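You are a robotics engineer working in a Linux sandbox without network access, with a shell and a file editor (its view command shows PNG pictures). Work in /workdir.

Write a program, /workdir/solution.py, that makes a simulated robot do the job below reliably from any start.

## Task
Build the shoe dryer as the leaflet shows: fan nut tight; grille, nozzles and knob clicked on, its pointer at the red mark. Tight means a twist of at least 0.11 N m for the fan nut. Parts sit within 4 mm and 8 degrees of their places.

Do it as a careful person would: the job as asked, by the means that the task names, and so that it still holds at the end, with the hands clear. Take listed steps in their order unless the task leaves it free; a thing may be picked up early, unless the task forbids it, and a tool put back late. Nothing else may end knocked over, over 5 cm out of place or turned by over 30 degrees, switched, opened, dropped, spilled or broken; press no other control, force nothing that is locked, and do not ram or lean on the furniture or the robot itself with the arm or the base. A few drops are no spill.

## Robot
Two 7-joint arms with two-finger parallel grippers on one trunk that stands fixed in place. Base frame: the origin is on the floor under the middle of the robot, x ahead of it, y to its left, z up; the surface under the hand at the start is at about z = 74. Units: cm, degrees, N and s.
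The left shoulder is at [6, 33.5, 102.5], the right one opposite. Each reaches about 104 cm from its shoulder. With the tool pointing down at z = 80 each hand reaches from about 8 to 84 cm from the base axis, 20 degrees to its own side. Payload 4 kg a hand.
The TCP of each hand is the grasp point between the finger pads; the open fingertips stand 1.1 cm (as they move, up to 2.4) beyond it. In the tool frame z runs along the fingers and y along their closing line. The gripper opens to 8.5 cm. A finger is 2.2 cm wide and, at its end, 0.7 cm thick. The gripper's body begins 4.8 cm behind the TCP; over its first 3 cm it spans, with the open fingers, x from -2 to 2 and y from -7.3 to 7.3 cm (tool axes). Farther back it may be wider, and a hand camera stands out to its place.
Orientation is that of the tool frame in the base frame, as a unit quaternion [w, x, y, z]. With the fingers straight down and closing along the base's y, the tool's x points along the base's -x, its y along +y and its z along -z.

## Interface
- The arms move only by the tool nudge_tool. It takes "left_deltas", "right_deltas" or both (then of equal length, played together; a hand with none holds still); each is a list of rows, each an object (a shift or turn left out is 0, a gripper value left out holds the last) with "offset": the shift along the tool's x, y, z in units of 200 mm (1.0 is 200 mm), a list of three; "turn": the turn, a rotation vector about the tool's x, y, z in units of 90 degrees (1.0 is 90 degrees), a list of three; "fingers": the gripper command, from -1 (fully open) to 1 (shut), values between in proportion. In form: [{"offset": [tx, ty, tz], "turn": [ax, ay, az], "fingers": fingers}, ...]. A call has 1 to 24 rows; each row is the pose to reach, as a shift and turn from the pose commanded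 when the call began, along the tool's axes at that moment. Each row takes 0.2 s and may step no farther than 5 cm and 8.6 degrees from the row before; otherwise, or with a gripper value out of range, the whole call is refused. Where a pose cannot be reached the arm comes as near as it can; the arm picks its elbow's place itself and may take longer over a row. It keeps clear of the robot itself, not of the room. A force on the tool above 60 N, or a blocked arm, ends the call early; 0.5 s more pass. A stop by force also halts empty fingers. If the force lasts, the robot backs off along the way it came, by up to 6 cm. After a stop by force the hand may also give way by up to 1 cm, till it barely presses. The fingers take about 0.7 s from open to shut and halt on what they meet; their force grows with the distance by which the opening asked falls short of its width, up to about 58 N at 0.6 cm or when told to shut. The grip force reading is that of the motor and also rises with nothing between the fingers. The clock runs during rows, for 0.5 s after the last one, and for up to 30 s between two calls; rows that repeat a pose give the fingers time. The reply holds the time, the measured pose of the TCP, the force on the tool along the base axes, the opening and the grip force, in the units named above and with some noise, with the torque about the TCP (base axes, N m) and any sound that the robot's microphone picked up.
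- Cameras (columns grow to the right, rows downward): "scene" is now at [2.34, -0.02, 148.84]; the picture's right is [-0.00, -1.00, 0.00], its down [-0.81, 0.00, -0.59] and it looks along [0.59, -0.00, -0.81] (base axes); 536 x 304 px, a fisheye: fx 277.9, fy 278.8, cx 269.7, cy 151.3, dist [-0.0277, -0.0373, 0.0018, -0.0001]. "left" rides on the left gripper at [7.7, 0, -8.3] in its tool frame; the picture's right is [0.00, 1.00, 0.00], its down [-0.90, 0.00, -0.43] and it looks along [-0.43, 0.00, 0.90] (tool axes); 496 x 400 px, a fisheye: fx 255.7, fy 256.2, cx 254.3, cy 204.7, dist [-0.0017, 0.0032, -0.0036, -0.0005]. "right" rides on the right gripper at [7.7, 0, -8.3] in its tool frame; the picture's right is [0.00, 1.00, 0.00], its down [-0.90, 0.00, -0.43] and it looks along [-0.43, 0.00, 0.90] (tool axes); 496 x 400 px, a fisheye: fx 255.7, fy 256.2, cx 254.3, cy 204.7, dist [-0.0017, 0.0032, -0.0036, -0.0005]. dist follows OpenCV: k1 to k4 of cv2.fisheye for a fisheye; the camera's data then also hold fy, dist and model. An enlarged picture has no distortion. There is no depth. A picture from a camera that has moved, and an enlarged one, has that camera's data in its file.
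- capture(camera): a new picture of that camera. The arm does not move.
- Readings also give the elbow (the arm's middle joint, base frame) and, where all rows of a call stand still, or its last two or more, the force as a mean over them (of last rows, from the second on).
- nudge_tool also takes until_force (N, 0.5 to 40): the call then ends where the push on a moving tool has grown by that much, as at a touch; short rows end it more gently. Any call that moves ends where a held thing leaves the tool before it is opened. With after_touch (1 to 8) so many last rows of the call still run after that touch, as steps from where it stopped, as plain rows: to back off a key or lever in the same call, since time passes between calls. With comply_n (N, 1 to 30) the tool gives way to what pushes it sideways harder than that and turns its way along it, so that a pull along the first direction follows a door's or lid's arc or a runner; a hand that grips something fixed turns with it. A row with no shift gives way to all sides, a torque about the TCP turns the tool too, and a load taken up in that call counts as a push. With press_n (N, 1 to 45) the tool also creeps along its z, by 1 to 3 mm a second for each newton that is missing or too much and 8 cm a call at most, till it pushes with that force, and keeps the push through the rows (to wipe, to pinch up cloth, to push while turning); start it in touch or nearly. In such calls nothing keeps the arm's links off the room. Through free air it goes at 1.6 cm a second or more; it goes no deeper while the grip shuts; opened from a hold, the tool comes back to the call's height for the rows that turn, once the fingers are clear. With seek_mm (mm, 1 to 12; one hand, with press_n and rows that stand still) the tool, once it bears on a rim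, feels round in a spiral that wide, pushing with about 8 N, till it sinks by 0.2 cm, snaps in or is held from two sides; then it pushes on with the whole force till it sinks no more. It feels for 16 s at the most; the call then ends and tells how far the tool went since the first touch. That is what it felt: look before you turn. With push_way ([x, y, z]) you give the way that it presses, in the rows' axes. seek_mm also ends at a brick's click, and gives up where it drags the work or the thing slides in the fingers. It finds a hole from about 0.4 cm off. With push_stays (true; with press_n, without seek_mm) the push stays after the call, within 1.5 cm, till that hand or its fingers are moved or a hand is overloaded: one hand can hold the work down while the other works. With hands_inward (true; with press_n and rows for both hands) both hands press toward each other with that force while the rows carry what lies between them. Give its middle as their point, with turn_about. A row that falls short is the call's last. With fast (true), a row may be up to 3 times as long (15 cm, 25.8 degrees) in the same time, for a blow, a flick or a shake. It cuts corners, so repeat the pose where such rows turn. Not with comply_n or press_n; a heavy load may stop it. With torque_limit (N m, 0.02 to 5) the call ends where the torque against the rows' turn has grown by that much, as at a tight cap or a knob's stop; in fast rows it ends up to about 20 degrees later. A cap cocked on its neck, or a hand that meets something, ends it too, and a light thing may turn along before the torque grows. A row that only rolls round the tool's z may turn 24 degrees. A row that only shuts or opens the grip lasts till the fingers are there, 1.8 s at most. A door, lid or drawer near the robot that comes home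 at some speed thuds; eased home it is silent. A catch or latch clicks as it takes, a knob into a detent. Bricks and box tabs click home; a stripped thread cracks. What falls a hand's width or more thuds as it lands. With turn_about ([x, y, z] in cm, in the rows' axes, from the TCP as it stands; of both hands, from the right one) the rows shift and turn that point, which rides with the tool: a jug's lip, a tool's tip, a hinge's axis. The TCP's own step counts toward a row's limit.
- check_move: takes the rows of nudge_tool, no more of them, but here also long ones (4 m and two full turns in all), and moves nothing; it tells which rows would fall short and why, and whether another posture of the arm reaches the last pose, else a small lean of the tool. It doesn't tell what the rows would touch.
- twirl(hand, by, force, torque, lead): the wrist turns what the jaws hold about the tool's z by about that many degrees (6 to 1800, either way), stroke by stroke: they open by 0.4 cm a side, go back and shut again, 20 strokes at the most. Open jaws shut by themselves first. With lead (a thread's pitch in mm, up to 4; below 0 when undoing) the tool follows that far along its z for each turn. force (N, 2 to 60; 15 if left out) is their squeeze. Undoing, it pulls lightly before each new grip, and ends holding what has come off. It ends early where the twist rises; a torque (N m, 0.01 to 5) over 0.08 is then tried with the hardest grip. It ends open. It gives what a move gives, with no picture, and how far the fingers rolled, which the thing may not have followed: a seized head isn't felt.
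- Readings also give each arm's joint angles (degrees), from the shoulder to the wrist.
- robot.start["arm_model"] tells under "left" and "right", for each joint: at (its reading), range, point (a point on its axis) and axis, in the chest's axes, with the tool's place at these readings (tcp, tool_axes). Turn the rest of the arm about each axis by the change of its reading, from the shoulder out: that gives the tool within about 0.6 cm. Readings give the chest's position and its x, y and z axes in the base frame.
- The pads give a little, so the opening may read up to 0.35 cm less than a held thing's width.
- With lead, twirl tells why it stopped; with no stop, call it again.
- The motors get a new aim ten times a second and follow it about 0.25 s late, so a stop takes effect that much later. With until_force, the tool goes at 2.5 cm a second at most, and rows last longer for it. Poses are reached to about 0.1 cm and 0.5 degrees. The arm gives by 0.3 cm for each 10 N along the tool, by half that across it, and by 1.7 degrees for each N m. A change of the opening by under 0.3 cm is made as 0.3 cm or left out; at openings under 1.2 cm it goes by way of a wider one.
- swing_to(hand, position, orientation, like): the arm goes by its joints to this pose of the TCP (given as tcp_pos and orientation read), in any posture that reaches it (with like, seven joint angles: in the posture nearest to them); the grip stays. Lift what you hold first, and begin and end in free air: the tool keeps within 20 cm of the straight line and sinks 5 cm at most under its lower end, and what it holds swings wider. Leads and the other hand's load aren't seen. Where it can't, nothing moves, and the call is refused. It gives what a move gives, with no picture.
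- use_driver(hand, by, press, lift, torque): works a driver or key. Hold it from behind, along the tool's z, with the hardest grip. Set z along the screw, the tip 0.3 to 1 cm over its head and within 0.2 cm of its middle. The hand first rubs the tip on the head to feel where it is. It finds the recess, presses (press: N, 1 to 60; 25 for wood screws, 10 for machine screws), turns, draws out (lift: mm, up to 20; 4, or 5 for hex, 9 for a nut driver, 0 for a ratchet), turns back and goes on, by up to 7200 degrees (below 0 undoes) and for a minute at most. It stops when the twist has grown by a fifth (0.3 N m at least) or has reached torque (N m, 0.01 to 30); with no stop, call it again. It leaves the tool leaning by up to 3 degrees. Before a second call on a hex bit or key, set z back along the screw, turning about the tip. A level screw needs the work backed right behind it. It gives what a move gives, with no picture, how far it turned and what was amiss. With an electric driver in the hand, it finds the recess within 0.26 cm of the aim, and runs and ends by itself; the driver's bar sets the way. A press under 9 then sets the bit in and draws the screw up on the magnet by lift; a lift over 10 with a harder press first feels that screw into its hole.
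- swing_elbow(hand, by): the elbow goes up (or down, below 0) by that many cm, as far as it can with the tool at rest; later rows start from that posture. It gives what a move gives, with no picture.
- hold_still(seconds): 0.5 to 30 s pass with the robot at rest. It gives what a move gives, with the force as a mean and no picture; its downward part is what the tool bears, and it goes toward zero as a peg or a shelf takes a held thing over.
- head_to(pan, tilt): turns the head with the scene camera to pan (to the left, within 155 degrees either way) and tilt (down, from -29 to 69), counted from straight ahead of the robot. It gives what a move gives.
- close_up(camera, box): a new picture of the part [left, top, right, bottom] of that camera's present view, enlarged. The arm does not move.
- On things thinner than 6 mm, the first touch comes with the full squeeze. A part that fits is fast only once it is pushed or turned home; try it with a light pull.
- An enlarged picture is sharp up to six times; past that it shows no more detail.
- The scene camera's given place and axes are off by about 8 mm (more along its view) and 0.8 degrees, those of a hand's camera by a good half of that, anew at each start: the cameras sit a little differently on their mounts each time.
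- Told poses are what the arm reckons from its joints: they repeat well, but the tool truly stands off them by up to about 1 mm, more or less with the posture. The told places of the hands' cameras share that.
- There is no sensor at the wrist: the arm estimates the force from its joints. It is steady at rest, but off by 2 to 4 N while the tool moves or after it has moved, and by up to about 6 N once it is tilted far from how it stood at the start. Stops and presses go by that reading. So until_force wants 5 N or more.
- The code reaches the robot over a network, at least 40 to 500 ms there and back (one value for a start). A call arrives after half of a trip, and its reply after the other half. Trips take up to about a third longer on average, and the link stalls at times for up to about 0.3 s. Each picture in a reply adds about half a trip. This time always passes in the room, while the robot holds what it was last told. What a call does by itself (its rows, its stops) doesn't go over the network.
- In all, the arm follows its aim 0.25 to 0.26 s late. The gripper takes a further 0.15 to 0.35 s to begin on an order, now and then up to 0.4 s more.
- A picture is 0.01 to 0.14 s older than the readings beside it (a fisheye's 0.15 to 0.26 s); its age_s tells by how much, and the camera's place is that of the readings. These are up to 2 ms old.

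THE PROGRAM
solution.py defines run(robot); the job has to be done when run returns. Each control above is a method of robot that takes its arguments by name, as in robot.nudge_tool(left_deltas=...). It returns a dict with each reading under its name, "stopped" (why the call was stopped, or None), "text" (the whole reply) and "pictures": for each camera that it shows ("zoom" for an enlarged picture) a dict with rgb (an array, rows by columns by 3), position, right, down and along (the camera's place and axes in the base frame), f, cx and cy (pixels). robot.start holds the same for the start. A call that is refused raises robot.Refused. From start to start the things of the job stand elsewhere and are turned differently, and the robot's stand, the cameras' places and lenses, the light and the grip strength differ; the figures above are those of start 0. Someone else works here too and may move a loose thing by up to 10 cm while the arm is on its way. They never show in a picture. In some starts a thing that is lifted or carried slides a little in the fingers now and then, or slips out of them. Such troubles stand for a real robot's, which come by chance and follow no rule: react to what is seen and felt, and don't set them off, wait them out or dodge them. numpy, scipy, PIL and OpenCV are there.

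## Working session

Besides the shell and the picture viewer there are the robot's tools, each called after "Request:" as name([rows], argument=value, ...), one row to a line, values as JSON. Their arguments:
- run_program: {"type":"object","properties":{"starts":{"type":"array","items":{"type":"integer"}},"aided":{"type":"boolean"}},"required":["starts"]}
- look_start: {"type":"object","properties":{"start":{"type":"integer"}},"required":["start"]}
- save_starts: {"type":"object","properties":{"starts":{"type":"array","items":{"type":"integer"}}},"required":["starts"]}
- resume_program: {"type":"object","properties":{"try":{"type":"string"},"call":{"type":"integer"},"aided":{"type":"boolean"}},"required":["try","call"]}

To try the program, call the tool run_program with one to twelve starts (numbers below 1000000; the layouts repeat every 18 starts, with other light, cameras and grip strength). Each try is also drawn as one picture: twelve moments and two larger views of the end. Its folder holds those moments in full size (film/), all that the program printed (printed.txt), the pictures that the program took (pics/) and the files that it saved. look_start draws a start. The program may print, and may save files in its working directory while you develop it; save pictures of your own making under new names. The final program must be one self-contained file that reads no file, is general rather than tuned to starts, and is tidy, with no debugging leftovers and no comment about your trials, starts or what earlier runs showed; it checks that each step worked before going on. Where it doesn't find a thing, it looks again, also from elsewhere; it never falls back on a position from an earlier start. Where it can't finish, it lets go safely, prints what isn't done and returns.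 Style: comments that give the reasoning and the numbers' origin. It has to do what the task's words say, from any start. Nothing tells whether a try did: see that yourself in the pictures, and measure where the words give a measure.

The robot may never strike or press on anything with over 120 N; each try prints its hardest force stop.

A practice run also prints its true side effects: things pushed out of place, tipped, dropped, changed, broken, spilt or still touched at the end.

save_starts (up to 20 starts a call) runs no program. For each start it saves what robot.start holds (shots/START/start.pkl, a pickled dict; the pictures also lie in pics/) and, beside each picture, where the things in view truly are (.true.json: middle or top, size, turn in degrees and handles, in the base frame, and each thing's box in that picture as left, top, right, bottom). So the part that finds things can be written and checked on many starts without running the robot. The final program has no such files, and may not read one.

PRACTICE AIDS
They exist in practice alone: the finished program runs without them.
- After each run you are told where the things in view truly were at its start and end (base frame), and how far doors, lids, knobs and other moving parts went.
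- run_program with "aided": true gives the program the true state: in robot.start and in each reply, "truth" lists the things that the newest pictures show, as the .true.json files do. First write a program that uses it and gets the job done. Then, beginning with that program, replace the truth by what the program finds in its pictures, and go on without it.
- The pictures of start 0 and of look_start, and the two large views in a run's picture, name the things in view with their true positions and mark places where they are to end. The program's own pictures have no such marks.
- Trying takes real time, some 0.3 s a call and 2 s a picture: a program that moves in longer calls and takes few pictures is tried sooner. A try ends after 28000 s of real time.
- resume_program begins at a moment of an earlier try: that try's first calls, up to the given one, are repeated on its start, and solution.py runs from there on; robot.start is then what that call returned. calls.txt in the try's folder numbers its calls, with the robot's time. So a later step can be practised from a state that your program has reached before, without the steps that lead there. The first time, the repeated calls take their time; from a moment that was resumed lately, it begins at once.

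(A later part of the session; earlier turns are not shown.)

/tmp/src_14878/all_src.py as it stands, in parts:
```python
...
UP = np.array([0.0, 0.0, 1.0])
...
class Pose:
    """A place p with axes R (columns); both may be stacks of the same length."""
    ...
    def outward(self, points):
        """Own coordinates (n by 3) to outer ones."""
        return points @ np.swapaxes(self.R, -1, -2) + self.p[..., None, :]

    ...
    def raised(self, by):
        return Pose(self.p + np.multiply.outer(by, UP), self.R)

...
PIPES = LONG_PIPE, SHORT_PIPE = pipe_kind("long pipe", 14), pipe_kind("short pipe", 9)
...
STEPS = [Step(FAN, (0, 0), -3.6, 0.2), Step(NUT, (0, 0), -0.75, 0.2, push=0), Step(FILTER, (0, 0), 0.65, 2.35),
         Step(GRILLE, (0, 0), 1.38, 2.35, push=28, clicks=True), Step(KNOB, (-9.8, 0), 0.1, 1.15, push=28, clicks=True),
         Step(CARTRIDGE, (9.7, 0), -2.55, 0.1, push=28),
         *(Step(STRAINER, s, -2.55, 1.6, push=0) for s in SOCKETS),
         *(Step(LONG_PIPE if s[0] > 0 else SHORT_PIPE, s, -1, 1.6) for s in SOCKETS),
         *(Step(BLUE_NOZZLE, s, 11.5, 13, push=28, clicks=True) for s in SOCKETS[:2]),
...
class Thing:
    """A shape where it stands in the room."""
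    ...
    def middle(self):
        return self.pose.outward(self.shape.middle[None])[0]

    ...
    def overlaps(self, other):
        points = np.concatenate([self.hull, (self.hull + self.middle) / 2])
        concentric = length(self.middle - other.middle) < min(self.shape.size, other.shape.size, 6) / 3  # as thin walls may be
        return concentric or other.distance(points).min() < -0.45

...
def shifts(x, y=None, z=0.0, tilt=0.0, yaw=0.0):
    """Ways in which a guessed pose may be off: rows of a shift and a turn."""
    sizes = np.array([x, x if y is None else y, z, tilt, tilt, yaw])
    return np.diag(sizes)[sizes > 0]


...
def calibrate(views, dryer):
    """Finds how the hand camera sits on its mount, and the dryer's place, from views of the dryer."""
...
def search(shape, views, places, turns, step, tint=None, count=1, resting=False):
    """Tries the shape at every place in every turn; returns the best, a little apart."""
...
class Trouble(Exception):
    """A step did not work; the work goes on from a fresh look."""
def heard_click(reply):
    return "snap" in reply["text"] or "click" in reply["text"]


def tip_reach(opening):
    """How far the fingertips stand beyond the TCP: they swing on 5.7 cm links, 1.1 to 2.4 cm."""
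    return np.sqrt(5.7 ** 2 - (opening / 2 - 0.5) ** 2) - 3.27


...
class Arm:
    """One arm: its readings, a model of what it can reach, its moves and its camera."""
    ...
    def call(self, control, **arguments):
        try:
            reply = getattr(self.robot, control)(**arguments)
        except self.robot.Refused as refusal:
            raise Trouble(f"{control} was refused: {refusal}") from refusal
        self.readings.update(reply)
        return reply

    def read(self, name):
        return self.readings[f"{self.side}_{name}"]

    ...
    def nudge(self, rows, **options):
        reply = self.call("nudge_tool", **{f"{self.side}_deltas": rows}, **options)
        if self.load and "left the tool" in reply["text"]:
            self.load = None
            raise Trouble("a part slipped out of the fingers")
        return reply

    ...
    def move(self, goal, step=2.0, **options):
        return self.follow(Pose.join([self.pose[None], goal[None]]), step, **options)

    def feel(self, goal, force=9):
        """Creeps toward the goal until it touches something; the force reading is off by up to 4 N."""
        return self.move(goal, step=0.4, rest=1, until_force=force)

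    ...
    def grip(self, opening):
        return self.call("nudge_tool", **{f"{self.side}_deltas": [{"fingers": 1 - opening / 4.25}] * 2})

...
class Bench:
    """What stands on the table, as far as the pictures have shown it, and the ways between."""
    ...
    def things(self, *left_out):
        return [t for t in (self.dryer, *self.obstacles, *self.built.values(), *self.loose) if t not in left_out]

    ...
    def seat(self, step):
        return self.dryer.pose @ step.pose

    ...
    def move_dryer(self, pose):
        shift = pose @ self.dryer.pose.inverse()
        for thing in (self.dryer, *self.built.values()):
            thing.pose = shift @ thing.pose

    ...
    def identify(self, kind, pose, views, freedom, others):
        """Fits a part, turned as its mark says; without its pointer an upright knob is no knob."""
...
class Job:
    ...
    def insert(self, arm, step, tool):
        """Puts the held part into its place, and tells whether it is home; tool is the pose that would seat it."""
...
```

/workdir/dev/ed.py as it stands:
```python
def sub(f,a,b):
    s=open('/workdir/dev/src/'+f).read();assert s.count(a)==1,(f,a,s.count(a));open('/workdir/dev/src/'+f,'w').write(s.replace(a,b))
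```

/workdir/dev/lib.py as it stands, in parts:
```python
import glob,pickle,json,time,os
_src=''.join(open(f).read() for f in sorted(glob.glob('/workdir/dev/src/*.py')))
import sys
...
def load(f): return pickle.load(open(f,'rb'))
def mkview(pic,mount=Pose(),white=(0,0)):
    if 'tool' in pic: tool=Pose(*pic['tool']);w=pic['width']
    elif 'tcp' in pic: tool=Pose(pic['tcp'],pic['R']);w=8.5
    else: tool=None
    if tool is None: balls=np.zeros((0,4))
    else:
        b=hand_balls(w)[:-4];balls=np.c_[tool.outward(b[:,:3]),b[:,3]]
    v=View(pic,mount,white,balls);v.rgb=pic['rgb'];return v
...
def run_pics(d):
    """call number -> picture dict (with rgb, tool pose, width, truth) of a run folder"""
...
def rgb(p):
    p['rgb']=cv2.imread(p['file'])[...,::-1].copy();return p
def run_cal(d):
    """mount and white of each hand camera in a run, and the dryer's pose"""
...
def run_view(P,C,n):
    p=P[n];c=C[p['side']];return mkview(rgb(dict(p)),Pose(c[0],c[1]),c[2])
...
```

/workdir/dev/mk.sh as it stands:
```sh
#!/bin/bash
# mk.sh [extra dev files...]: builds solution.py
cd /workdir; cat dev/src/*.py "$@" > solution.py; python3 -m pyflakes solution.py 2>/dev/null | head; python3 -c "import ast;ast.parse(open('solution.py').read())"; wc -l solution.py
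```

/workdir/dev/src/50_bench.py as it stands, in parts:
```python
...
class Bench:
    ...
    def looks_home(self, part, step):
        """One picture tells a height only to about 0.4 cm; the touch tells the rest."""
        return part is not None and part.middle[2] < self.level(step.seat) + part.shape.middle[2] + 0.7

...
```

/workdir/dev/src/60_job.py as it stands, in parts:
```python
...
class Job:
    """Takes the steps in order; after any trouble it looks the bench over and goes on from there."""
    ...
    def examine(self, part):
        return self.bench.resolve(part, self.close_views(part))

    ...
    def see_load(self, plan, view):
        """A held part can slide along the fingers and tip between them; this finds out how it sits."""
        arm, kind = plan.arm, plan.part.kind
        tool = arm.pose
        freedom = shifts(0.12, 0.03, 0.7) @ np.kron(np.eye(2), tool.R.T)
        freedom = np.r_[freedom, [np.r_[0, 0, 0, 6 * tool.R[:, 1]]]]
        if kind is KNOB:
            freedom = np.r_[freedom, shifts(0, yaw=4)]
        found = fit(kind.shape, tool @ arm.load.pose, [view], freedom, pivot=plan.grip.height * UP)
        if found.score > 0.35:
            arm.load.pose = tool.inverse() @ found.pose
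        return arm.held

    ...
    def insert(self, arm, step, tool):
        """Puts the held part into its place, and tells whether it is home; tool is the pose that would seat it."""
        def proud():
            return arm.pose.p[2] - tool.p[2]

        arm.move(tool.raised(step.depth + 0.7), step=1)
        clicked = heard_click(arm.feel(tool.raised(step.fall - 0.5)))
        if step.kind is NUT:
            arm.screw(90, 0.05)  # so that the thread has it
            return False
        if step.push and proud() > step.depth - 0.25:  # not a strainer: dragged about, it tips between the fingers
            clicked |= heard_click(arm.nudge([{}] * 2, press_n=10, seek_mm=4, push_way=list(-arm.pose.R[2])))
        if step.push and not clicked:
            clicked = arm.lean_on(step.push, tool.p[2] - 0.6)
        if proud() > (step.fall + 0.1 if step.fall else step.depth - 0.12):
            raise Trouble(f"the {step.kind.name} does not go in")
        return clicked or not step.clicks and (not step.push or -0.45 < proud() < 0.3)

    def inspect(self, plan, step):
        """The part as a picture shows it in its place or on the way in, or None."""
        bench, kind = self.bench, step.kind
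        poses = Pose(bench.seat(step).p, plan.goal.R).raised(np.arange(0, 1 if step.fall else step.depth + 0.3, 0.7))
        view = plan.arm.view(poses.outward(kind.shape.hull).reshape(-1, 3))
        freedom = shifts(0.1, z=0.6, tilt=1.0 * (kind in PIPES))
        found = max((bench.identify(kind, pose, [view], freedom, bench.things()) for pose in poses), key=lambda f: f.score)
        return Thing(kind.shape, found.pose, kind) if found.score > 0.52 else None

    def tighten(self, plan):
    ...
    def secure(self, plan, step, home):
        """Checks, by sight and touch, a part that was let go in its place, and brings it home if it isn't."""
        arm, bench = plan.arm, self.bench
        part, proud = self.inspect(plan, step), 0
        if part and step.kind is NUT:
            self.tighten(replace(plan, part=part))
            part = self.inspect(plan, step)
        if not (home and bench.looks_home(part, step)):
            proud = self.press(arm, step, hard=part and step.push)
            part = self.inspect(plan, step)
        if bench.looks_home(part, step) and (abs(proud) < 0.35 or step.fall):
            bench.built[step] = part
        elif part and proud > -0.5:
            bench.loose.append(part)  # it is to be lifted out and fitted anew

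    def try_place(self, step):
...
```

```bash
cd /workdir; cat > /tmp/t.py <<'EOF'
import glob,re,collections,numpy as np
S=collections.defaultdict(list)
for f in sorted(glob.glob('runs/01[789]_*/log.txt')+glob.glob('runs/02*/log.txt')):
    for l in open(f):
        m=re.search(r'\[(\d+) .*fit (see_load|aim) (.*?) score ([\d.]+) shown ([\d.]+) n (\d+) moved (\[.*?\]) (\[.*?\])( err(\[.*?\]))?',l)
        if m: S[m[2],m[3]+(' socket' if m[2]=='aim' and m[5]=='1.00' or m[2]=='aim' and int(m[6])<170 else '')].append((float(m[4]),f[5:18].replace('start',''),m[1],eval(m[7]),eval(m[10]) if m[10] else None))
for k,v in S.items():
    v.sort(key=lambda x:x[0]);s=np.array([x[0] for x in v]);print(k,len(v),np.percentile(s,[10,50,90]).round(2))
    if k[0]=='see_load':
        for x in v[:3]: print('     ',str(x).replace(', ',','))
EOF
python3 /tmp/t.py; cat dev/t_slips.py | head -30
```

```text
('see_load', 'fan wheel') 30 [0.76 0.79 0.81]
      (0.75,'021_1016','106',[0.06,-0.11,-0.01],[0.03,-0.07,0.03])
      (0.76,'017_5/lo','54',[-0.0,0.03,-0.07],[-0.1,-0.02,0.07])
      (0.76,'018_0/lo','106',[0.09,0.11,-0.03],[0.04,0.62,0.05])
('aim', 'dryer') 255 [0.49 0.61 0.74]
('see_load', 'fan nut') 27 [0.7  0.82 0.88]
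      (0.34,'021_1016','125',[0.01,-0.01,-0.02],[-0.05,0.01,-0.03])
      (0.63,'017_12/l','71',[-0.03,0.04,-0.18],[-0.11,-0.05,-0.13])
      (0.68,'018_8/lo','179',[0.07,-0.11,-0.04],[0.09,-0.02,0.1])
('see_load', 'filter') 33 [0.82 0.85 0.88]
      (0.56,'021_1016','158',[-0.2,-0.12,-0.41],[-0.11,-0.06,-0.46])
      (0.81,'017_13/l','114',[-0.06,-0.04,0.06],[0.04,-0.05,0.02])
      (0.82,'019_1003','62',[0.03,0.04,-0.08],[0.01,0.07,0.01])
('see_load', 'grille') 31 [0.69 0.72 0.74]
      (0.68,'017_7/lo','129',[-0.07,-0.06,-0.05],[0.04,-0.05,-0.03])
      (0.68,'021_1022','151',[-0.01,0.03,-0.01],[0.03,0.01,-0.11])
      (0.69,'017_12/l','123',[-0.02,0.08,-0.04],[-0.11,0.02,-0.17])
('see_load', 'knob') 31 [0.69 0.77 0.82]
      (0.42,'019_1006','307',[-0.07,-0.1,0.16],[0.15,0.13,0.39])
      (0.52,'019_1006','310',[-0.22,0.14,-0.25],[0.2,-0.15,0.48])
      (0.66,'019_1002','177',[-0.02,0.05,0.08],[0.01,-0.02,0.07])
('aim', 'dryer socket') 207 [0.55 0.68 0.84]
('see_load', 'cartridge') 36 [0.88 0.91 0.94]
      (0.8,'019_1008','222',[0.04,0.12,-0.39],[0.1,0.08,-0.76])
      (0.85,'018_16/l','578',[-0.03,0.0,0.12],[-0.07,-0.04,-0.04])
      (0.87,'019_1004','248',[0.03,0.13,0.01],[-0.03,0.14,0.05])
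('see_load', 'strainer') 112 [0.77 0.84 0.88]
      (0.54,'018_2/lo','692',[-0.31,0.09,0.47],[-0.13,-0.0,-0.16])
      (0.54,'019_1008','590',[-0.02,0.04,-0.03],[0.02,-0.12,-0.16])
      (0.6,'018_2/lo','695',[-0.08,-0.01,-0.08],[-0.07,-0.09,-0.33])
('see_load', 'long pipe') 35 [0.64 0.71 0.77]
      (0.6,'017_1/lo','280',[0.04,0.02,0.1],[0.01,0.17,0.1])
      (0.63,'017_3/lo','331',[-0.04,0.07,-0.09],[-0.17,-0.11,-0.11])
      (0.64,'017_11/l','294',[0.01,0.05,-0.11],[-0.1,0.05,-0.1])
('see_load', 'short pipe') 33 [0.63 0.7  0.77]
      (0.59,'017_1/lo','338',[-0.07,0.09,-0.01],[-0.08,0.19,0.03])
      (0.62,'017_9/lo','307',[0.03,0.02,-0.13],[-0.06,0.06,-0.18])
      (0.62,'021_1023','319',[-0.04,-0.0,0.02],[-0.09,-0.01,-0.01])
('see_load', 'blue nozzle') 31 [0.6  0.7  0.73]
      (0.59,'018_1/lo','344',[-0.14,0.19,0.15],[0.01,0.14,0.27])
      (0.59,'018_14/l','325',[-0.03,0.07,-0.16],[0.07,-0.04,-0.09])
      (0.6,'017_1/lo','381',[0.02,0.04,0.19],[0.04,0.05,0.29])
('aim', 'long pipe socket') 29 [0.7  0.74 0.78]
('see_load', 'orange nozzle') 30 [0.66 0.74 0.77]
      (0.57,'017_9/lo','374',[0.12,0.0,0.11],None)
      (0.61,'018_14/l','409',[0.03,0.02,-0.08],None)
      (0.65,'017_11/l','399',[0.07,-0.04,0.11],None)
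('aim', 'short pipe socket') 29 [0.67 0.71 0.75]
import sys,glob,pickle,re
import numpy as np
for d in sorted(glob.glob('runs/01[5-9]_*')):
    try: st,rec=pickle.load(open(d+'/rec.pkl','rb'))
    except Exception as e: continue
    log=open(d+'/log.txt').read().split('\n')
    n=0;R=[]
    for name,kw,r in rec:
        if isinstance(r,str): continue
        R.append((name,kw,r))
    for n,(name,kw,r) in enumerate(R,1):
        if 'left the tool' in r['text']:
            side='left' if 'left_deltas' in kw else 'right'
            plan=[l for l in log if ' plan ' in l and int(l[1:].split()[0])<=n][-1]
            fitl=[l for l in log if 'fit pick' in l and int(l[1:].split()[0])<=n][-1]
            g=[l for l in log if 'gripped' in l and int(l[1:].split()[0])<=n][-1];gn=int(g[1:].split()[0])
            p0=np.array(R[gn-1][2][side+'_tcp_pos']);p1=np.array(r[side+'_tcp_pos'])
            print(d[5:],n,re.search(r'fit pick (.*?) score',fitl)[1],re.search(r'plan (.*?) merit',plan)[1],re.search(r'ptilt \d+',plan)[0],'calls since grip',n-gn,'w',[R[k-1][2].get(side+'_grip_width') for k in range(gn,n+1)],'F',R[gn-1][2][side+'_grasp_force'],'moved',np.round(p1-p0,1),re.search(r'row \d+',r['text'])[0] if 'row' in r['text'] else '',len(kw[side+'_deltas']))
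```

```bash
cd /workdir; sed -i "s#runs/01\[5-9\]_\*#runs/0[12][0-9]_*#" dev/t_slips.py; python3 dev/t_slips.py | grep -v "^01[0-4]" | sed 's/, /,/g' | cut -c1-190; grep -h " plan " runs/017_*/log.txt runs/021_*/log.txt | grep -o "tilt [0-9]* merit" | sort | uniq -c
```

```text
016_start7 229 strainer right tilt 0 ptilt 0 calls since grip 2 w [3.08,3.08,0.0] F 47.1 moved [ 0.6 -1.1  8.3] row 4 21
017_start3 286 strainer left tilt 0 ptilt 0 calls since grip 2 w [3.19,3.19,0.0] F 46.7 moved [ 0.2 -0.5  8. ] row 3 13
017_start5 250 strainer right tilt 10 ptilt 0 calls since grip 2 w [3.19,3.19,0.0] F 51.2 moved [  6.6 -12.6   9.2] row 9 21
017_start7 146 knob right tilt 0 ptilt 0 calls since grip 2 w [2.97,2.97,0.0] F 46.8 moved [ 0.7 21.1  8.5] row 19 21
017_start8 85 fan wheel right tilt 0 ptilt 0 calls since grip 27 w [2.11,2.11,2.11,None,2.11,2.11,2.07,2.07,2.03,2.03,3.2,3.24,None,1.36,1.36,1.36,1.36,1.36,1.36,1.36,1.36,1.4,1.13,1.13,1.13
019_start1002 195 knob right tilt 45 ptilt 85 calls since grip 2 w [3.0,3.0,0.0] F 45.2 moved [-2.7  0.1  8.1] row 4 20
019_start1004 405 strainer left tilt 0 ptilt 0 calls since grip 2 w [3.09,3.09,0.0] F 52.1 moved [ 3.6 -4.4  8.3] row 6 18
019_start1004 605 strainer right tilt 135 ptilt 178 calls since grip 2 w [3.13,3.13,0.0] F 51.3 moved [  2.  -14.5   9.5] row 10 21
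019_start1004 968 strainer left tilt 45 ptilt 68 calls since grip 2 w [3.09,3.09,0.0] F 51.6 moved [-14.9  19.3   8. ] row 15 21
019_start1006 252 knob left tilt 0 ptilt 0 calls since grip 2 w [2.96,2.96,0.0] F 59.4 moved [-0.3 -0.5  5.3] row 11 20
019_start1006 370 knob left tilt 0 ptilt 0 calls since grip 2 w [2.96,2.96,0.0] F 59.5 moved [-0.1 -0.3  4.9] row 5 16
019_start1006 424 knob right tilt 0 ptilt 0 calls since grip 2 w [3.0,3.0,0.0] F 59.8 moved [0.2 0.2 7.4] row 13 14
019_start1006 794 strainer right tilt 45 ptilt 89 calls since grip 2 w [3.08,3.08,0.0] F 59.5 moved [ 27.5 -18.3   5.4] row 21 21
019_start1007 319 cartridge right tilt 45 ptilt 90 calls since grip 3 w [4.99,4.99,4.99,3.23] F 56.9 moved [-26.8  -8.9  10.6] row 5 15
019_start1008 363 strainer right tilt 19 ptilt 0 calls since grip 2 w [3.08,3.08,0.0] F 52.0 moved [ 0.3 -0.8  7.9] row 3 21
019_start1008 408 strainer right tilt 19 ptilt 0 calls since grip 2 w [3.08,3.08,0.0] F 52.6 moved [ 2.6 -6.   8.4] row 6 21
019_start1008 609 strainer left tilt 45 ptilt 90 calls since grip 1 w [3.13,0.0] F 52.2 moved [0.  0.  2.4] row 3 3
019_start1008 612 strainer left tilt 45 ptilt 90 calls since grip 4 w [3.13,0.0,0.0,0.0,0.0] F 52.2 moved [-0.   0.  10.1] row 2 18
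021_start1018 262 long pipe left tilt 28 ptilt 0 calls since grip 1 w [3.17,0.0] F 50.9 moved [-0.  0.  2.] row 3 3
021_start1019 60 fan wheel right tilt 0 ptilt 0 calls since grip 2 w [2.04,2.04,0.0] F 53.3 moved [0.5 6.1 8.5] row 6 15
021_start1019 159 grille right tilt 0 ptilt 0 calls since grip 2 w [2.16,2.16,0.0] F 53.9 moved [-3.1 14.2  8.8] row 9 20
    255 tilt 0 merit
     46 tilt 10 merit
      7 tilt 135 merit
      9 tilt 19 merit
      2 tilt 28 merit
      1 tilt 45 merit
      2 tilt 75 merit
```

```bash
cd /workdir; cat > /tmp/t.py <<'EOF'
import sys;sys.path.insert(0,'dev')
from lib import *
d='runs/021_start1018'
st,rec=load(d+'/rec.pkl');R=[x for x in rec if not isinstance(x[2],str)]
for n in range(257,264):
    name,kw,r=R[n-1];print(n,name,[r.get('left_'+k) for k in('tcp_pos','contact_force','moment','grip_width','grasp_force')],r['clock'])
print(R[261][2]['text'][:600])
EOF
python3 /tmp/t.py; grep -h -A12 "plan.*tilt 28\|plan.*tilt 19" runs/017_*/log.txt runs/021_*/log.txt | grep -E "plan|see_load|TROUBLE" | sed 's/, /,/g' | cut -c1-150
```

```text
257 nudge_tool [[64.74, 34.19, 96.63], [0.8, -0.4, 0.6], [-0.06, 0.01, -0.03], 4.61, 0.0] 680.3
[265 698s]  plan left tilt 28 merit -1.3 from [67.5,21.0,74.9] ptilt 0 to [67.4,-17.7,79.4]
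[274 716s]   fit see_load long pipe score 0.67 shown 0.89 n 127 moved [-0.02,0.05,-0.05] [0.2,0.2,-0.0] err[-0.14,0.08,-0.06] truetilt 1
[285 731s]  plan left tilt 10 merit 1.1 from [67.5,35.0,74.9] ptilt 0 to [67.5,3.9,79.4]
[367 868s]  plan left tilt 19 merit 0.2 from [57.0,29.1,74.9] ptilt 0 to [67.7,3.8,91.9]
[377 890s]   fit see_load blue nozzle score 0.61 shown 0.98 n 126 moved [-0.03,0.04,0.05] [0.8,1.3,0.0] err[-0.07,0.07,0.03] truetilt 1
[255 707s]  plan left tilt 19 merit 1.0 from [62.4,44.9,74.9] ptilt 0 to [62.2,-7.8,79.4]
[265 731s]   fit see_load long pipe score 0.70 shown 0.90 n 137 moved [-0.0,-0.03,-0.12] [0.1,0.2,0.0] err[-0.09,-0.08,-0.05] truetilt 0
[233 582s]  plan right tilt 19 merit -1.6 from [47.5,29.0,74.9] ptilt 0 to [67.2,-2.9,81.5]
[243 605s]   fit see_load strainer score 0.88 shown 1.00 n 264 moved [-0.01,0.04,-0.04] [0.2,-0.7,-0.0] err[-0.12,0.04,-0.02] truetilt 0
[248 612s]  plan left tilt 0 merit -0.3 from [47.6,50.0,74.9] ptilt 0 to [67.4,18.9,81.5]
[258 633s]   fit see_load strainer score 0.88 shown 1.00 n 224 moved [-0.1,0.07,-0.1] [0.1,0.3,-0.0] err[-0.16,-0.07,-0.1] truetilt 0
[321 739s]  plan left tilt 19 merit 0.8 from [67.5,49.9,74.9] ptilt 0 to [67.2,-2.8,79.4]
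[331 758s]   fit see_load long pipe score 0.63 shown 0.89 n 138 moved [-0.04,0.07,-0.09] [0.1,0.1,-0.0] err[-0.17,-0.11,-0.11] truetilt 0
[341 771s]  plan left tilt 10 merit 2.1 from [67.4,35.9,74.9] ptilt 0 to [67.5,18.8,79.4]
[397 859s]  plan left tilt 19 merit -0.4 from [56.9,28.9,74.9] ptilt 0 to [67.4,-2.8,91.9]
[407 878s]   fit see_load blue nozzle score 0.60 shown 1.00 n 126 moved [-0.06,0.04,-0.03] [0.6,1.0,-0.0] err[-0.09,-0.04,0.08] truetilt 3
[240 607s]  plan right tilt 19 merit 0.3 from [62.6,16.0,74.9] ptilt 0 to [62.4,-22.8,79.4]
[250 630s]   fit see_load long pipe score 0.73 shown 0.90 n 141 moved [0.09,0.05,-0.16] [0.0,-0.1,-0.0] err[0.03,-0.01,-0.12] truetilt 0
[260 643s]  plan left tilt 10 merit 1.6 from [63.3,32.6,74.9] ptilt 0 to [62.5,-1.2,79.4]
[255 675s]  plan left tilt 28 merit -0.5 from [67.6,37.1,75.0] ptilt 0 to [62.6,-17.7,79.5]
[262 689s] TROUBLE Trouble a part slipped out of the fingers ['advance','install','carry','move','follow','nudge']
[246 649s]  plan left tilt 19 merit 1.0 from [57.5,25.9,74.9] ptilt 0 to [57.5,-12.9,79.4]
[255 668s]   fit see_load long pipe score 0.73 shown 0.92 n 265 moved [0.08,-0.13,-0.11] [-0.4,-0.4,-0.0] err[0.01,-0.08,-0.07] truetilt 1
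[270 692s]  plan left tilt 19 merit 1.0 from [62.5,42.5,74.8] ptilt 0 to [57.5,-12.7,79.3]
[280 712s]   fit see_load long pipe score 0.71 shown 0.91 n 260 moved [0.16,-0.15,-0.06] [-0.8,-0.8,0.0] err[-0.05,-0.02,-0.08] truetilt 0
[256 666s]  plan left tilt 19 merit 1.0 from [57.5,26.0,74.9] ptilt 0 to [57.7,-12.7,79.4]
[265 684s]   fit see_load long pipe score 0.70 shown 0.95 n 262 moved [-0.01,0.02,-0.64] [0.1,0.1,-0.0] err[0.07,0.02,0.13] truetilt 0Traceback (most recent call last):
  File "/tmp/t.py", line 6, in <module>
    name,kw,r=R[n-1];print(n,name,[r.get('left_'+k) for k in('tcp_pos','contact_force','moment','grip_width','grasp_force')],r['clock'])
                                                                                                                             ~^^^^^^^^^
KeyError: 'clock'
```

```bash
cd /workdir; cat > dev/t_insp.py <<'EOF'
import sys,re;sys.path.insert(0,'/workdir/dev')
from lib import *
D=sorted(glob.glob('runs/021_*'))+sorted(glob.glob('runs/017_*'))[:4]
for d in D[int(sys.argv[1])::2]:
    if '1016' in d:
        P=run_pics(d);Q={n:p for n,p in P.items() if n>50};V=[mkview(rgb(dict(p))) for p in [p for p in Q.values() if p['side']=='right'][:9]]
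        m,pose,n=calibrate(V[4:]+V[:4],Pose([54.03,-7.05,80.4]));C={'right':(m.p,m.R,(0,0)),'dryer':(pose.p,pose.R)}
    else: P=run_pics(d);C=run_cal(d)
    B=Bench(Pose(*C['dryer']),[]);out=[]
    for l in open(d+'/log.txt'):
        m=re.search(r'== step (\d+)',l)
        if m:
            k=int(m[1]);step=STEPS[k];B.built={s:Thing(s.kind.shape,B.seat(s),s.kind) for s in STEPS[:k]}
        m=re.search(r'fit aim dryer.*shown 0.*(\[.*\])',l)
        if m: B.move_dryer(Pose(eval(m[1]),B.dryer.pose.R))
        if re.search(r'\]   inspect (proud|None)',l):
            n=int(l[1:].split()[0]);v=run_view(P,C,n);kind=step.kind
            poses=B.seat(step).raised(np.arange(0, 1 if step.fall else step.depth + 0.3, 0.7))
            a=max((B.identify(kind,p,[v],shifts(0.1,z=0.6,tilt=1.0*(kind in PIPES)),B.things()) for p in poses),key=lambda f:f.score)
            poses=B.seat(step).raised(np.arange(0, step.depth + 0.3, 0.7))
            b=max((B.identify(kind,p,[v],shifts(0.15,z=0.5,tilt=12),B.things()) for p in poses),key=lambda f:f.score)
            print(d[-4:],n,kind.name.replace(' ','_'),f'{a.score:.2f} {a.pose.p[2]-B.seat(step).p[2]:.2f} | {b.score:.2f} {b.pose.p[2]-B.seat(step).p[2]:.2f} {b.pose.tilt:.0f}',flush=True)
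EOF
rm -f runs/021*/cal.pkl; export OMP_NUM_THREADS=1; (timeout 560 python3 dev/t_insp.py 0 > /tmp/a.txt 2>&1 & timeout 560 python3 dev/t_insp.py 1 > /tmp/b.txt 2>&1; wait); cat /tmp/a.txt /tmp/b.txt > /tmp/c.txt; python3 - <<'EOF'
import collections,numpy as np
S=collections.defaultdict(list)
for l in open('/tmp/c.txt'):
    w=l.split()
    if len(w)!=9: print(l.strip());continue
    S[w[2]].append([float(x) for x in(w[3],w[4],w[6],w[7],w[8])])
    if float(w[6])-float(w[3])>.04 or float(w[8])>6 or float(w[3])<.58: print(l.strip())
for k,v in S.items(): v=np.array(v);print(k,len(v),np.percentile(v[:,0],[0,10,50]).round(2),np.percentile(v[:,4],[50,90,100]))
EOF
```

```text
1015 274 strainer 0.34 1.25 | 0.44 1.66 5
1015 279 strainer 0.33 1.25 | 0.45 1.61 5
1017 224 strainer 0.48 1.49 | 0.88 2.14 12
1017 229 strainer 0.45 1.45 | 0.83 2.12 14
1017 252 strainer 0.44 1.44 | 0.84 2.13 14
1017 257 strainer 0.40 1.34 | 0.85 2.07 17
1021 228 strainer 0.00 0.00 | 0.00 0.00 0
1021 272 strainer 0.00 0.00 | 0.00 0.00 0
1021 292 long_pipe 0.00 0.00 | 0.00 0.00 0
1021 310 long_pipe 0.00 0.00 | 0.00 0.00 0
1021 329 short_pipe 0.00 0.00 | 0.00 0.00 0
1021 369 short_pipe 0.00 0.00 | 0.00 0.00 0
1021 395 blue_nozzle 0.76 0.08 | 0.81 0.17 5
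1023 226 strainer 0.00 0.00 | 0.00 0.00 0
1023 242 strainer 0.00 0.00 | 0.00 0.00 0
1023 274 long_pipe 0.00 0.00 | 0.00 0.00 0
1023 291 long_pipe 0.00 0.00 | 0.00 0.00 0
1023 310 short_pipe 0.00 0.00 | 0.00 0.00 0
1023 328 short_pipe 0.00 0.00 | 0.00 0.00 0
1023 351 blue_nozzle 0.66 0.30 | 0.75 0.28 1
art1 392 blue_nozzle 0.78 0.20 | 0.79 0.24 7
art1 436 orange_nozzle 0.78 0.21 | 0.80 0.27 8
rt12 411 orange_nozzle 0.77 0.29 | 0.79 0.35 9
1016 167 filter 0.52 1.53 | 0.64 0.43 12
1016 184 filter 0.62 1.09 | 0.67 1.17 2
1016 207 filter 0.57 1.05 | 0.63 0.63 10
1016 212 filter 0.66 1.13 | 0.81 0.22 13
1018 225 strainer 0.00 0.00 | 0.00 0.00 0
1018 240 strainer 0.00 0.00 | 0.00 0.00 0
1018 255 strainer 0.00 0.00 | 0.00 0.00 0
1018 284 long_pipe 0.00 0.00 | 0.00 0.00 0
1018 289 long_pipe 0.00 0.00 | 0.00 0.00 0
1020 215 strainer 0.00 0.00 | 0.00 0.00 0
1020 230 strainer 0.00 0.00 | 0.00 0.00 0
1020 246 strainer 0.00 0.00 | 0.00 0.00 0
1020 265 long_pipe 0.00 0.00 | 0.00 0.00 0
1020 282 long_pipe 0.00 0.00 | 0.00 0.00 0
1020 300 short_pipe 0.00 0.00 | 0.00 0.00 0
1020 318 short_pipe 0.00 0.00 | 0.00 0.00 0
1020 402 orange_nozzle 0.72 0.44 | 0.76 0.45 6
1020 414 orange_nozzle 0.74 0.03 | 0.81 0.11 5
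1020 436 orange_nozzle 0.74 0.21 | 0.80 0.22 6
1022 142 filter 0.78 0.02 | 0.83 0.12 2
1022 240 strainer 0.00 0.00 | 0.00 0.00 0
1022 256 strainer 0.00 0.00 | 0.00 0.00 0
1022 290 long_pipe 0.00 0.00 | 0.00 0.00 0
1022 309 long_pipe 0.00 0.00 | 0.00 0.00 0
1022 328 short_pipe 0.00 0.00 | 0.00 0.00 0
1022 346 short_pipe 0.00 0.00 | 0.00 0.00 0
1022 434 orange_nozzle 0.71 0.30 | 0.77 0.28 1
1022 454 orange_nozzle 0.77 0.28 | 0.79 0.32 7
art0 243 strainer 0.37 -0.08 | 0.62 3.50 14
art0 248 strainer 0.43 0.78 | 0.64 3.55 12
art0 270 strainer 0.38 1.14 | 0.63 3.55 18
art0 275 strainer 0.31 1.10 | 0.49 3.23 12
art0 359 strainer 0.45 0.76 | 0.87 1.61 1
art0 364 strainer 0.43 0.41 | 0.84 1.64 1
art0 386 strainer 0.47 1.12 | 0.91 1.66 0
art0 391 strainer 0.45 1.11 | 0.90 1.60 0
art0 472 strainer 0.45 1.19 | 0.89 1.66 0
art0 477 strainer 0.45 1.13 | 0.90 1.64 0
art0 564 strainer 0.46 1.09 | 0.91 1.65 0
art0 569 strainer 0.46 1.16 | 0.89 1.66 0
art0 652 strainer 0.45 1.18 | 0.90 1.67 0
art0 657 strainer 0.42 1.11 | 0.89 1.65 0
art0 732 strainer 0.44 1.12 | 0.91 1.66 0
art0 737 strainer 0.46 1.13 | 0.91 1.66 0
rt11 121 filter 0.79 -0.04 | 0.85 0.06 2
fan_wheel 13 [0.79 0.81 0.83] [0. 1. 1.]
fan_nut 39 [0.86 0.87 0.88] [1.  1.2 3. ]
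filter 16 [0.52 0.6  0.79] [ 1. 11. 13.]
grille 17 [0.78 0.8  0.82] [0. 0. 0.]
knob 13 [1.01 1.01 1.12] [0. 0. 1.]
cartridge 11 [0.87 0.88 0.9 ] [0. 1. 1.]
strainer 56 [0.   0.   0.45] [ 0. 12. 18.]
long_pipe 16 [0. 0. 0.] [0. 0. 0.]
short_pipe 14 [0. 0. 0.] [0.  0.7 2. ]
blue_nozzle 16 [0.66 0.7  0.76] [0.  5.5 7. ]
orange_nozzle 15 [0.68 0.71 0.74] [1.  7.6 9. ]
```

```bash
cd /workdir; cat > /tmp/e1.py <<'EOF'
import sys;sys.path.insert(0,'dev')
from ed import sub
sub('60_job.py','shifts(0.12, 0.03, 0.7)','shifts(0.2, 0.12, 0.7)')
sub('60_job.py','''        poses = Pose(bench.seat(step).p, plan.goal.R).raised(np.arange(0, 1 if step.fall else step.depth + 0.3, 0.7))
        view = plan.arm.view(poses.outward(kind.shape.hull).reshape(-1, 3))
        freedom = shifts(0.1, z=0.6, tilt=1.0 * (kind in PIPES))
        found = max((bench.identify(kind, pose, [view], freedom, bench.things()) for pose in poses), key=lambda f: f.score)
        return Thing(kind.shape, found.pose, kind) if found.score > 0.52 else None
''','''        poses = Pose(bench.seat(step).p, plan.goal.R).raised(np.arange(0, step.depth + 0.3, 0.7))
        view = plan.arm.view(poses.outward(kind.shape.hull).reshape(-1, 3))

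        def best(poses, tilt):
            freedom = shifts(0.1, z=0.6, tilt=tilt)
            return max((bench.identify(kind, pose, [view], freedom, bench.things()) for pose in poses), key=lambda f: f.score)

        found = best(poses[:2] if step.fall else poses, tilt=1.0 * (kind in PIPES))
        if found.score < 0.7:  # it may be cocked; the freer fit gains up to 0.09 on a part that isn't
            cocked = best(poses, tilt=12)
            found = cocked if cocked.score > max(found.score + 0.1, 0.55) else found
        return Thing(kind.shape, found.pose, kind) if found.score > 0.52 else None
''')
sub('50_bench.py','''        return part is not None and part.middle[2] <''','''        return part and part.pose.tilt < 8 and part.middle[2] <''')
sub('60_job.py','''        clicked = heard_click(arm.feel(tool.raised(step.fall - 0.5)))
''','''        reply = arm.feel(tool.raised(step.fall - 0.5))
        clicked = heard_click(reply)
''')
sub('60_job.py','''            raise Trouble(f"the {step.kind.name} does not go in")
''','''            raise Trouble(f"the {step.kind.name} does not go in")
        if step.fall and not reply["stopped"]:  # under load the arm bends aside, which would cock the part as it is let go
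            arm.move(arm.pose.raised(proud() - step.fall + 0.5))
''')
sub('60_job.py','''            bench.loose.append(part)  # it is to be lifted out and fitted anew
''','''            bench.loose = [other for other in bench.loose if not other.overlaps(part)] + [part]
            part.pose = self.examine(part).pose  # it is to be lifted out and fitted anew
''')
EOF
python3 /tmp/e1.py
cat > dev/poke.py <<'EOF'

def _work(self):
    arm=self.arms[1];c=np.array([62.56,-22.79,80.4+1.45])
    R=arm.pose.R
    def look(tag):
        arm.move(Pose(c+8*UP,R));r=arm.call('capture',camera='right')
        print(tag,[(t['centre'],t['tilt']) for t in r['truth'] if t['name']=='lint strainer' and t['centre'][0]>60],arm.width)
    look('before')
    for opening,depth in((0.6,1.2),(0,1.8)):
        arm.grip(opening)
        home=Pose(c+tip_reach(opening)*UP,R)
        arm.move(home.raised(1));r=arm.feel(home.raised(-depth))
        print(opening,'depth',(home.p-arm.pose.p).round(2),arm.read('contact_force'),r['stopped'])
        look('after')
Job.work=_work
EOF
dev/mk.sh dev/hooks.py dev/poke.py
```

```text
1831 solution.py
```

Request:
resume_program(try="021_start1017", call=224, aided=true)

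```text
start 1017: the program ran to its end; ended at 577 s after 0 calls; force stops 0; side effects: none; picture: runs/022_start1017/film.png
truly, at the start (base frame, cm): fan wheel middle [32.1, -37.9, 76.3], turned -24.0 degrees; dust filter middle [38.5, -51.7, 75.9], turned -145.0 degrees; scent cartridge middle [56.4, -36.8, 77.4], turned 53.0 degrees; lint strainer middle [42.5, 9.0, 75.6], turned -90.0 degrees; long air pipe middle [63.2, 32.6, 82.0], turned -3.0 degrees; lint strainer middle [42.5, 16.0, 75.6], turned -90.0 degrees; long air pipe middle [62.5, 16.0, 81.9], turned -90.0 degrees; lint strainer middle [42.5, 23.0, 75.6], turned -90.0 degrees; short air pipe middle [62.5, 9.0, 79.4], turned -90.0 degrees; lint strainer middle [44.0, 31.6, 75.6], turned -177.0 degrees; short air pipe middle [62.5, 23.0, 79.4], turned -90.0 degrees; fan nut middle [50.6, -55.3, 75.5], turned 171.0 degrees; fan grille middle [60.5, -49.5, 76.7], turned -90.0 degrees; timer knob middle [45.9, -40.4, 75.9], turned 178.0 degrees; blue shoe nozzle middle [52.0, 9.0, 78.0], turned -90.0 degrees; blue shoe nozzle middle [52.0, 24.0, 78.0], turned -90.0 degrees
truly, at the end (base frame, cm): fan wheel middle [54.1, -12.0, 78.2], turned 20.0 degrees; dust filter middle [54.1, -12.0, 82.1], turned -86.0 degrees; scent cartridge middle [63.8, -11.9, 80.4], turned 90.0 degrees; lint strainer middle [42.5, 9.0, 75.6], turned -90.0 degrees; long air pipe middle [63.3, 32.6, 81.9], turned -1.0 degrees; lint strainer middle [62.6, -22.8, 80.7], turned -119.0 degrees; long air pipe middle [62.5, 16.0, 81.9], turned -90.0 degrees; lint strainer middle [42.5, 23.0, 75.6], turned -90.0 degrees; short air pipe middle [62.5, 9.0, 79.4], turned -90.0 degrees; lint strainer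 middle [44.0, 31.6, 75.6], turned -177.0 degrees; short air pipe middle [62.5, 23.0, 79.4], turned -90.0 degrees; fan nut middle [54.1, -12.0, 80.3], turned -151.0 degrees; fan grille middle [54.1, -12.0, 83.6], turned -45.0 degrees; timer knob middle [44.3, -12.0, 81.5], turned -92.0 degrees; blue shoe nozzle middle [57.2, 8.7, 78.0], turned -93.0 degrees; blue shoe nozzle middle [52.0, 24.0, 78.0], turned -90.0 degrees

         ~~~~^^^^^^^^^^^^^
  File "solution.py", line 1734, in run
    job = Job(robot)
  File "solution.py", line 1343, in __init__
    self.arms = [Arm(robot, side, readings) for side in ("left", "right")]
                 ~~~^^^^^^^^^^^^^^^^^^^^^^^
  File "solution.py", line 767, in __init__
    self.lens = readings["pictures"][side]
                ~~~~~~~~~~~~~~~~~~~~^^^^^^
KeyError: 'left'
```

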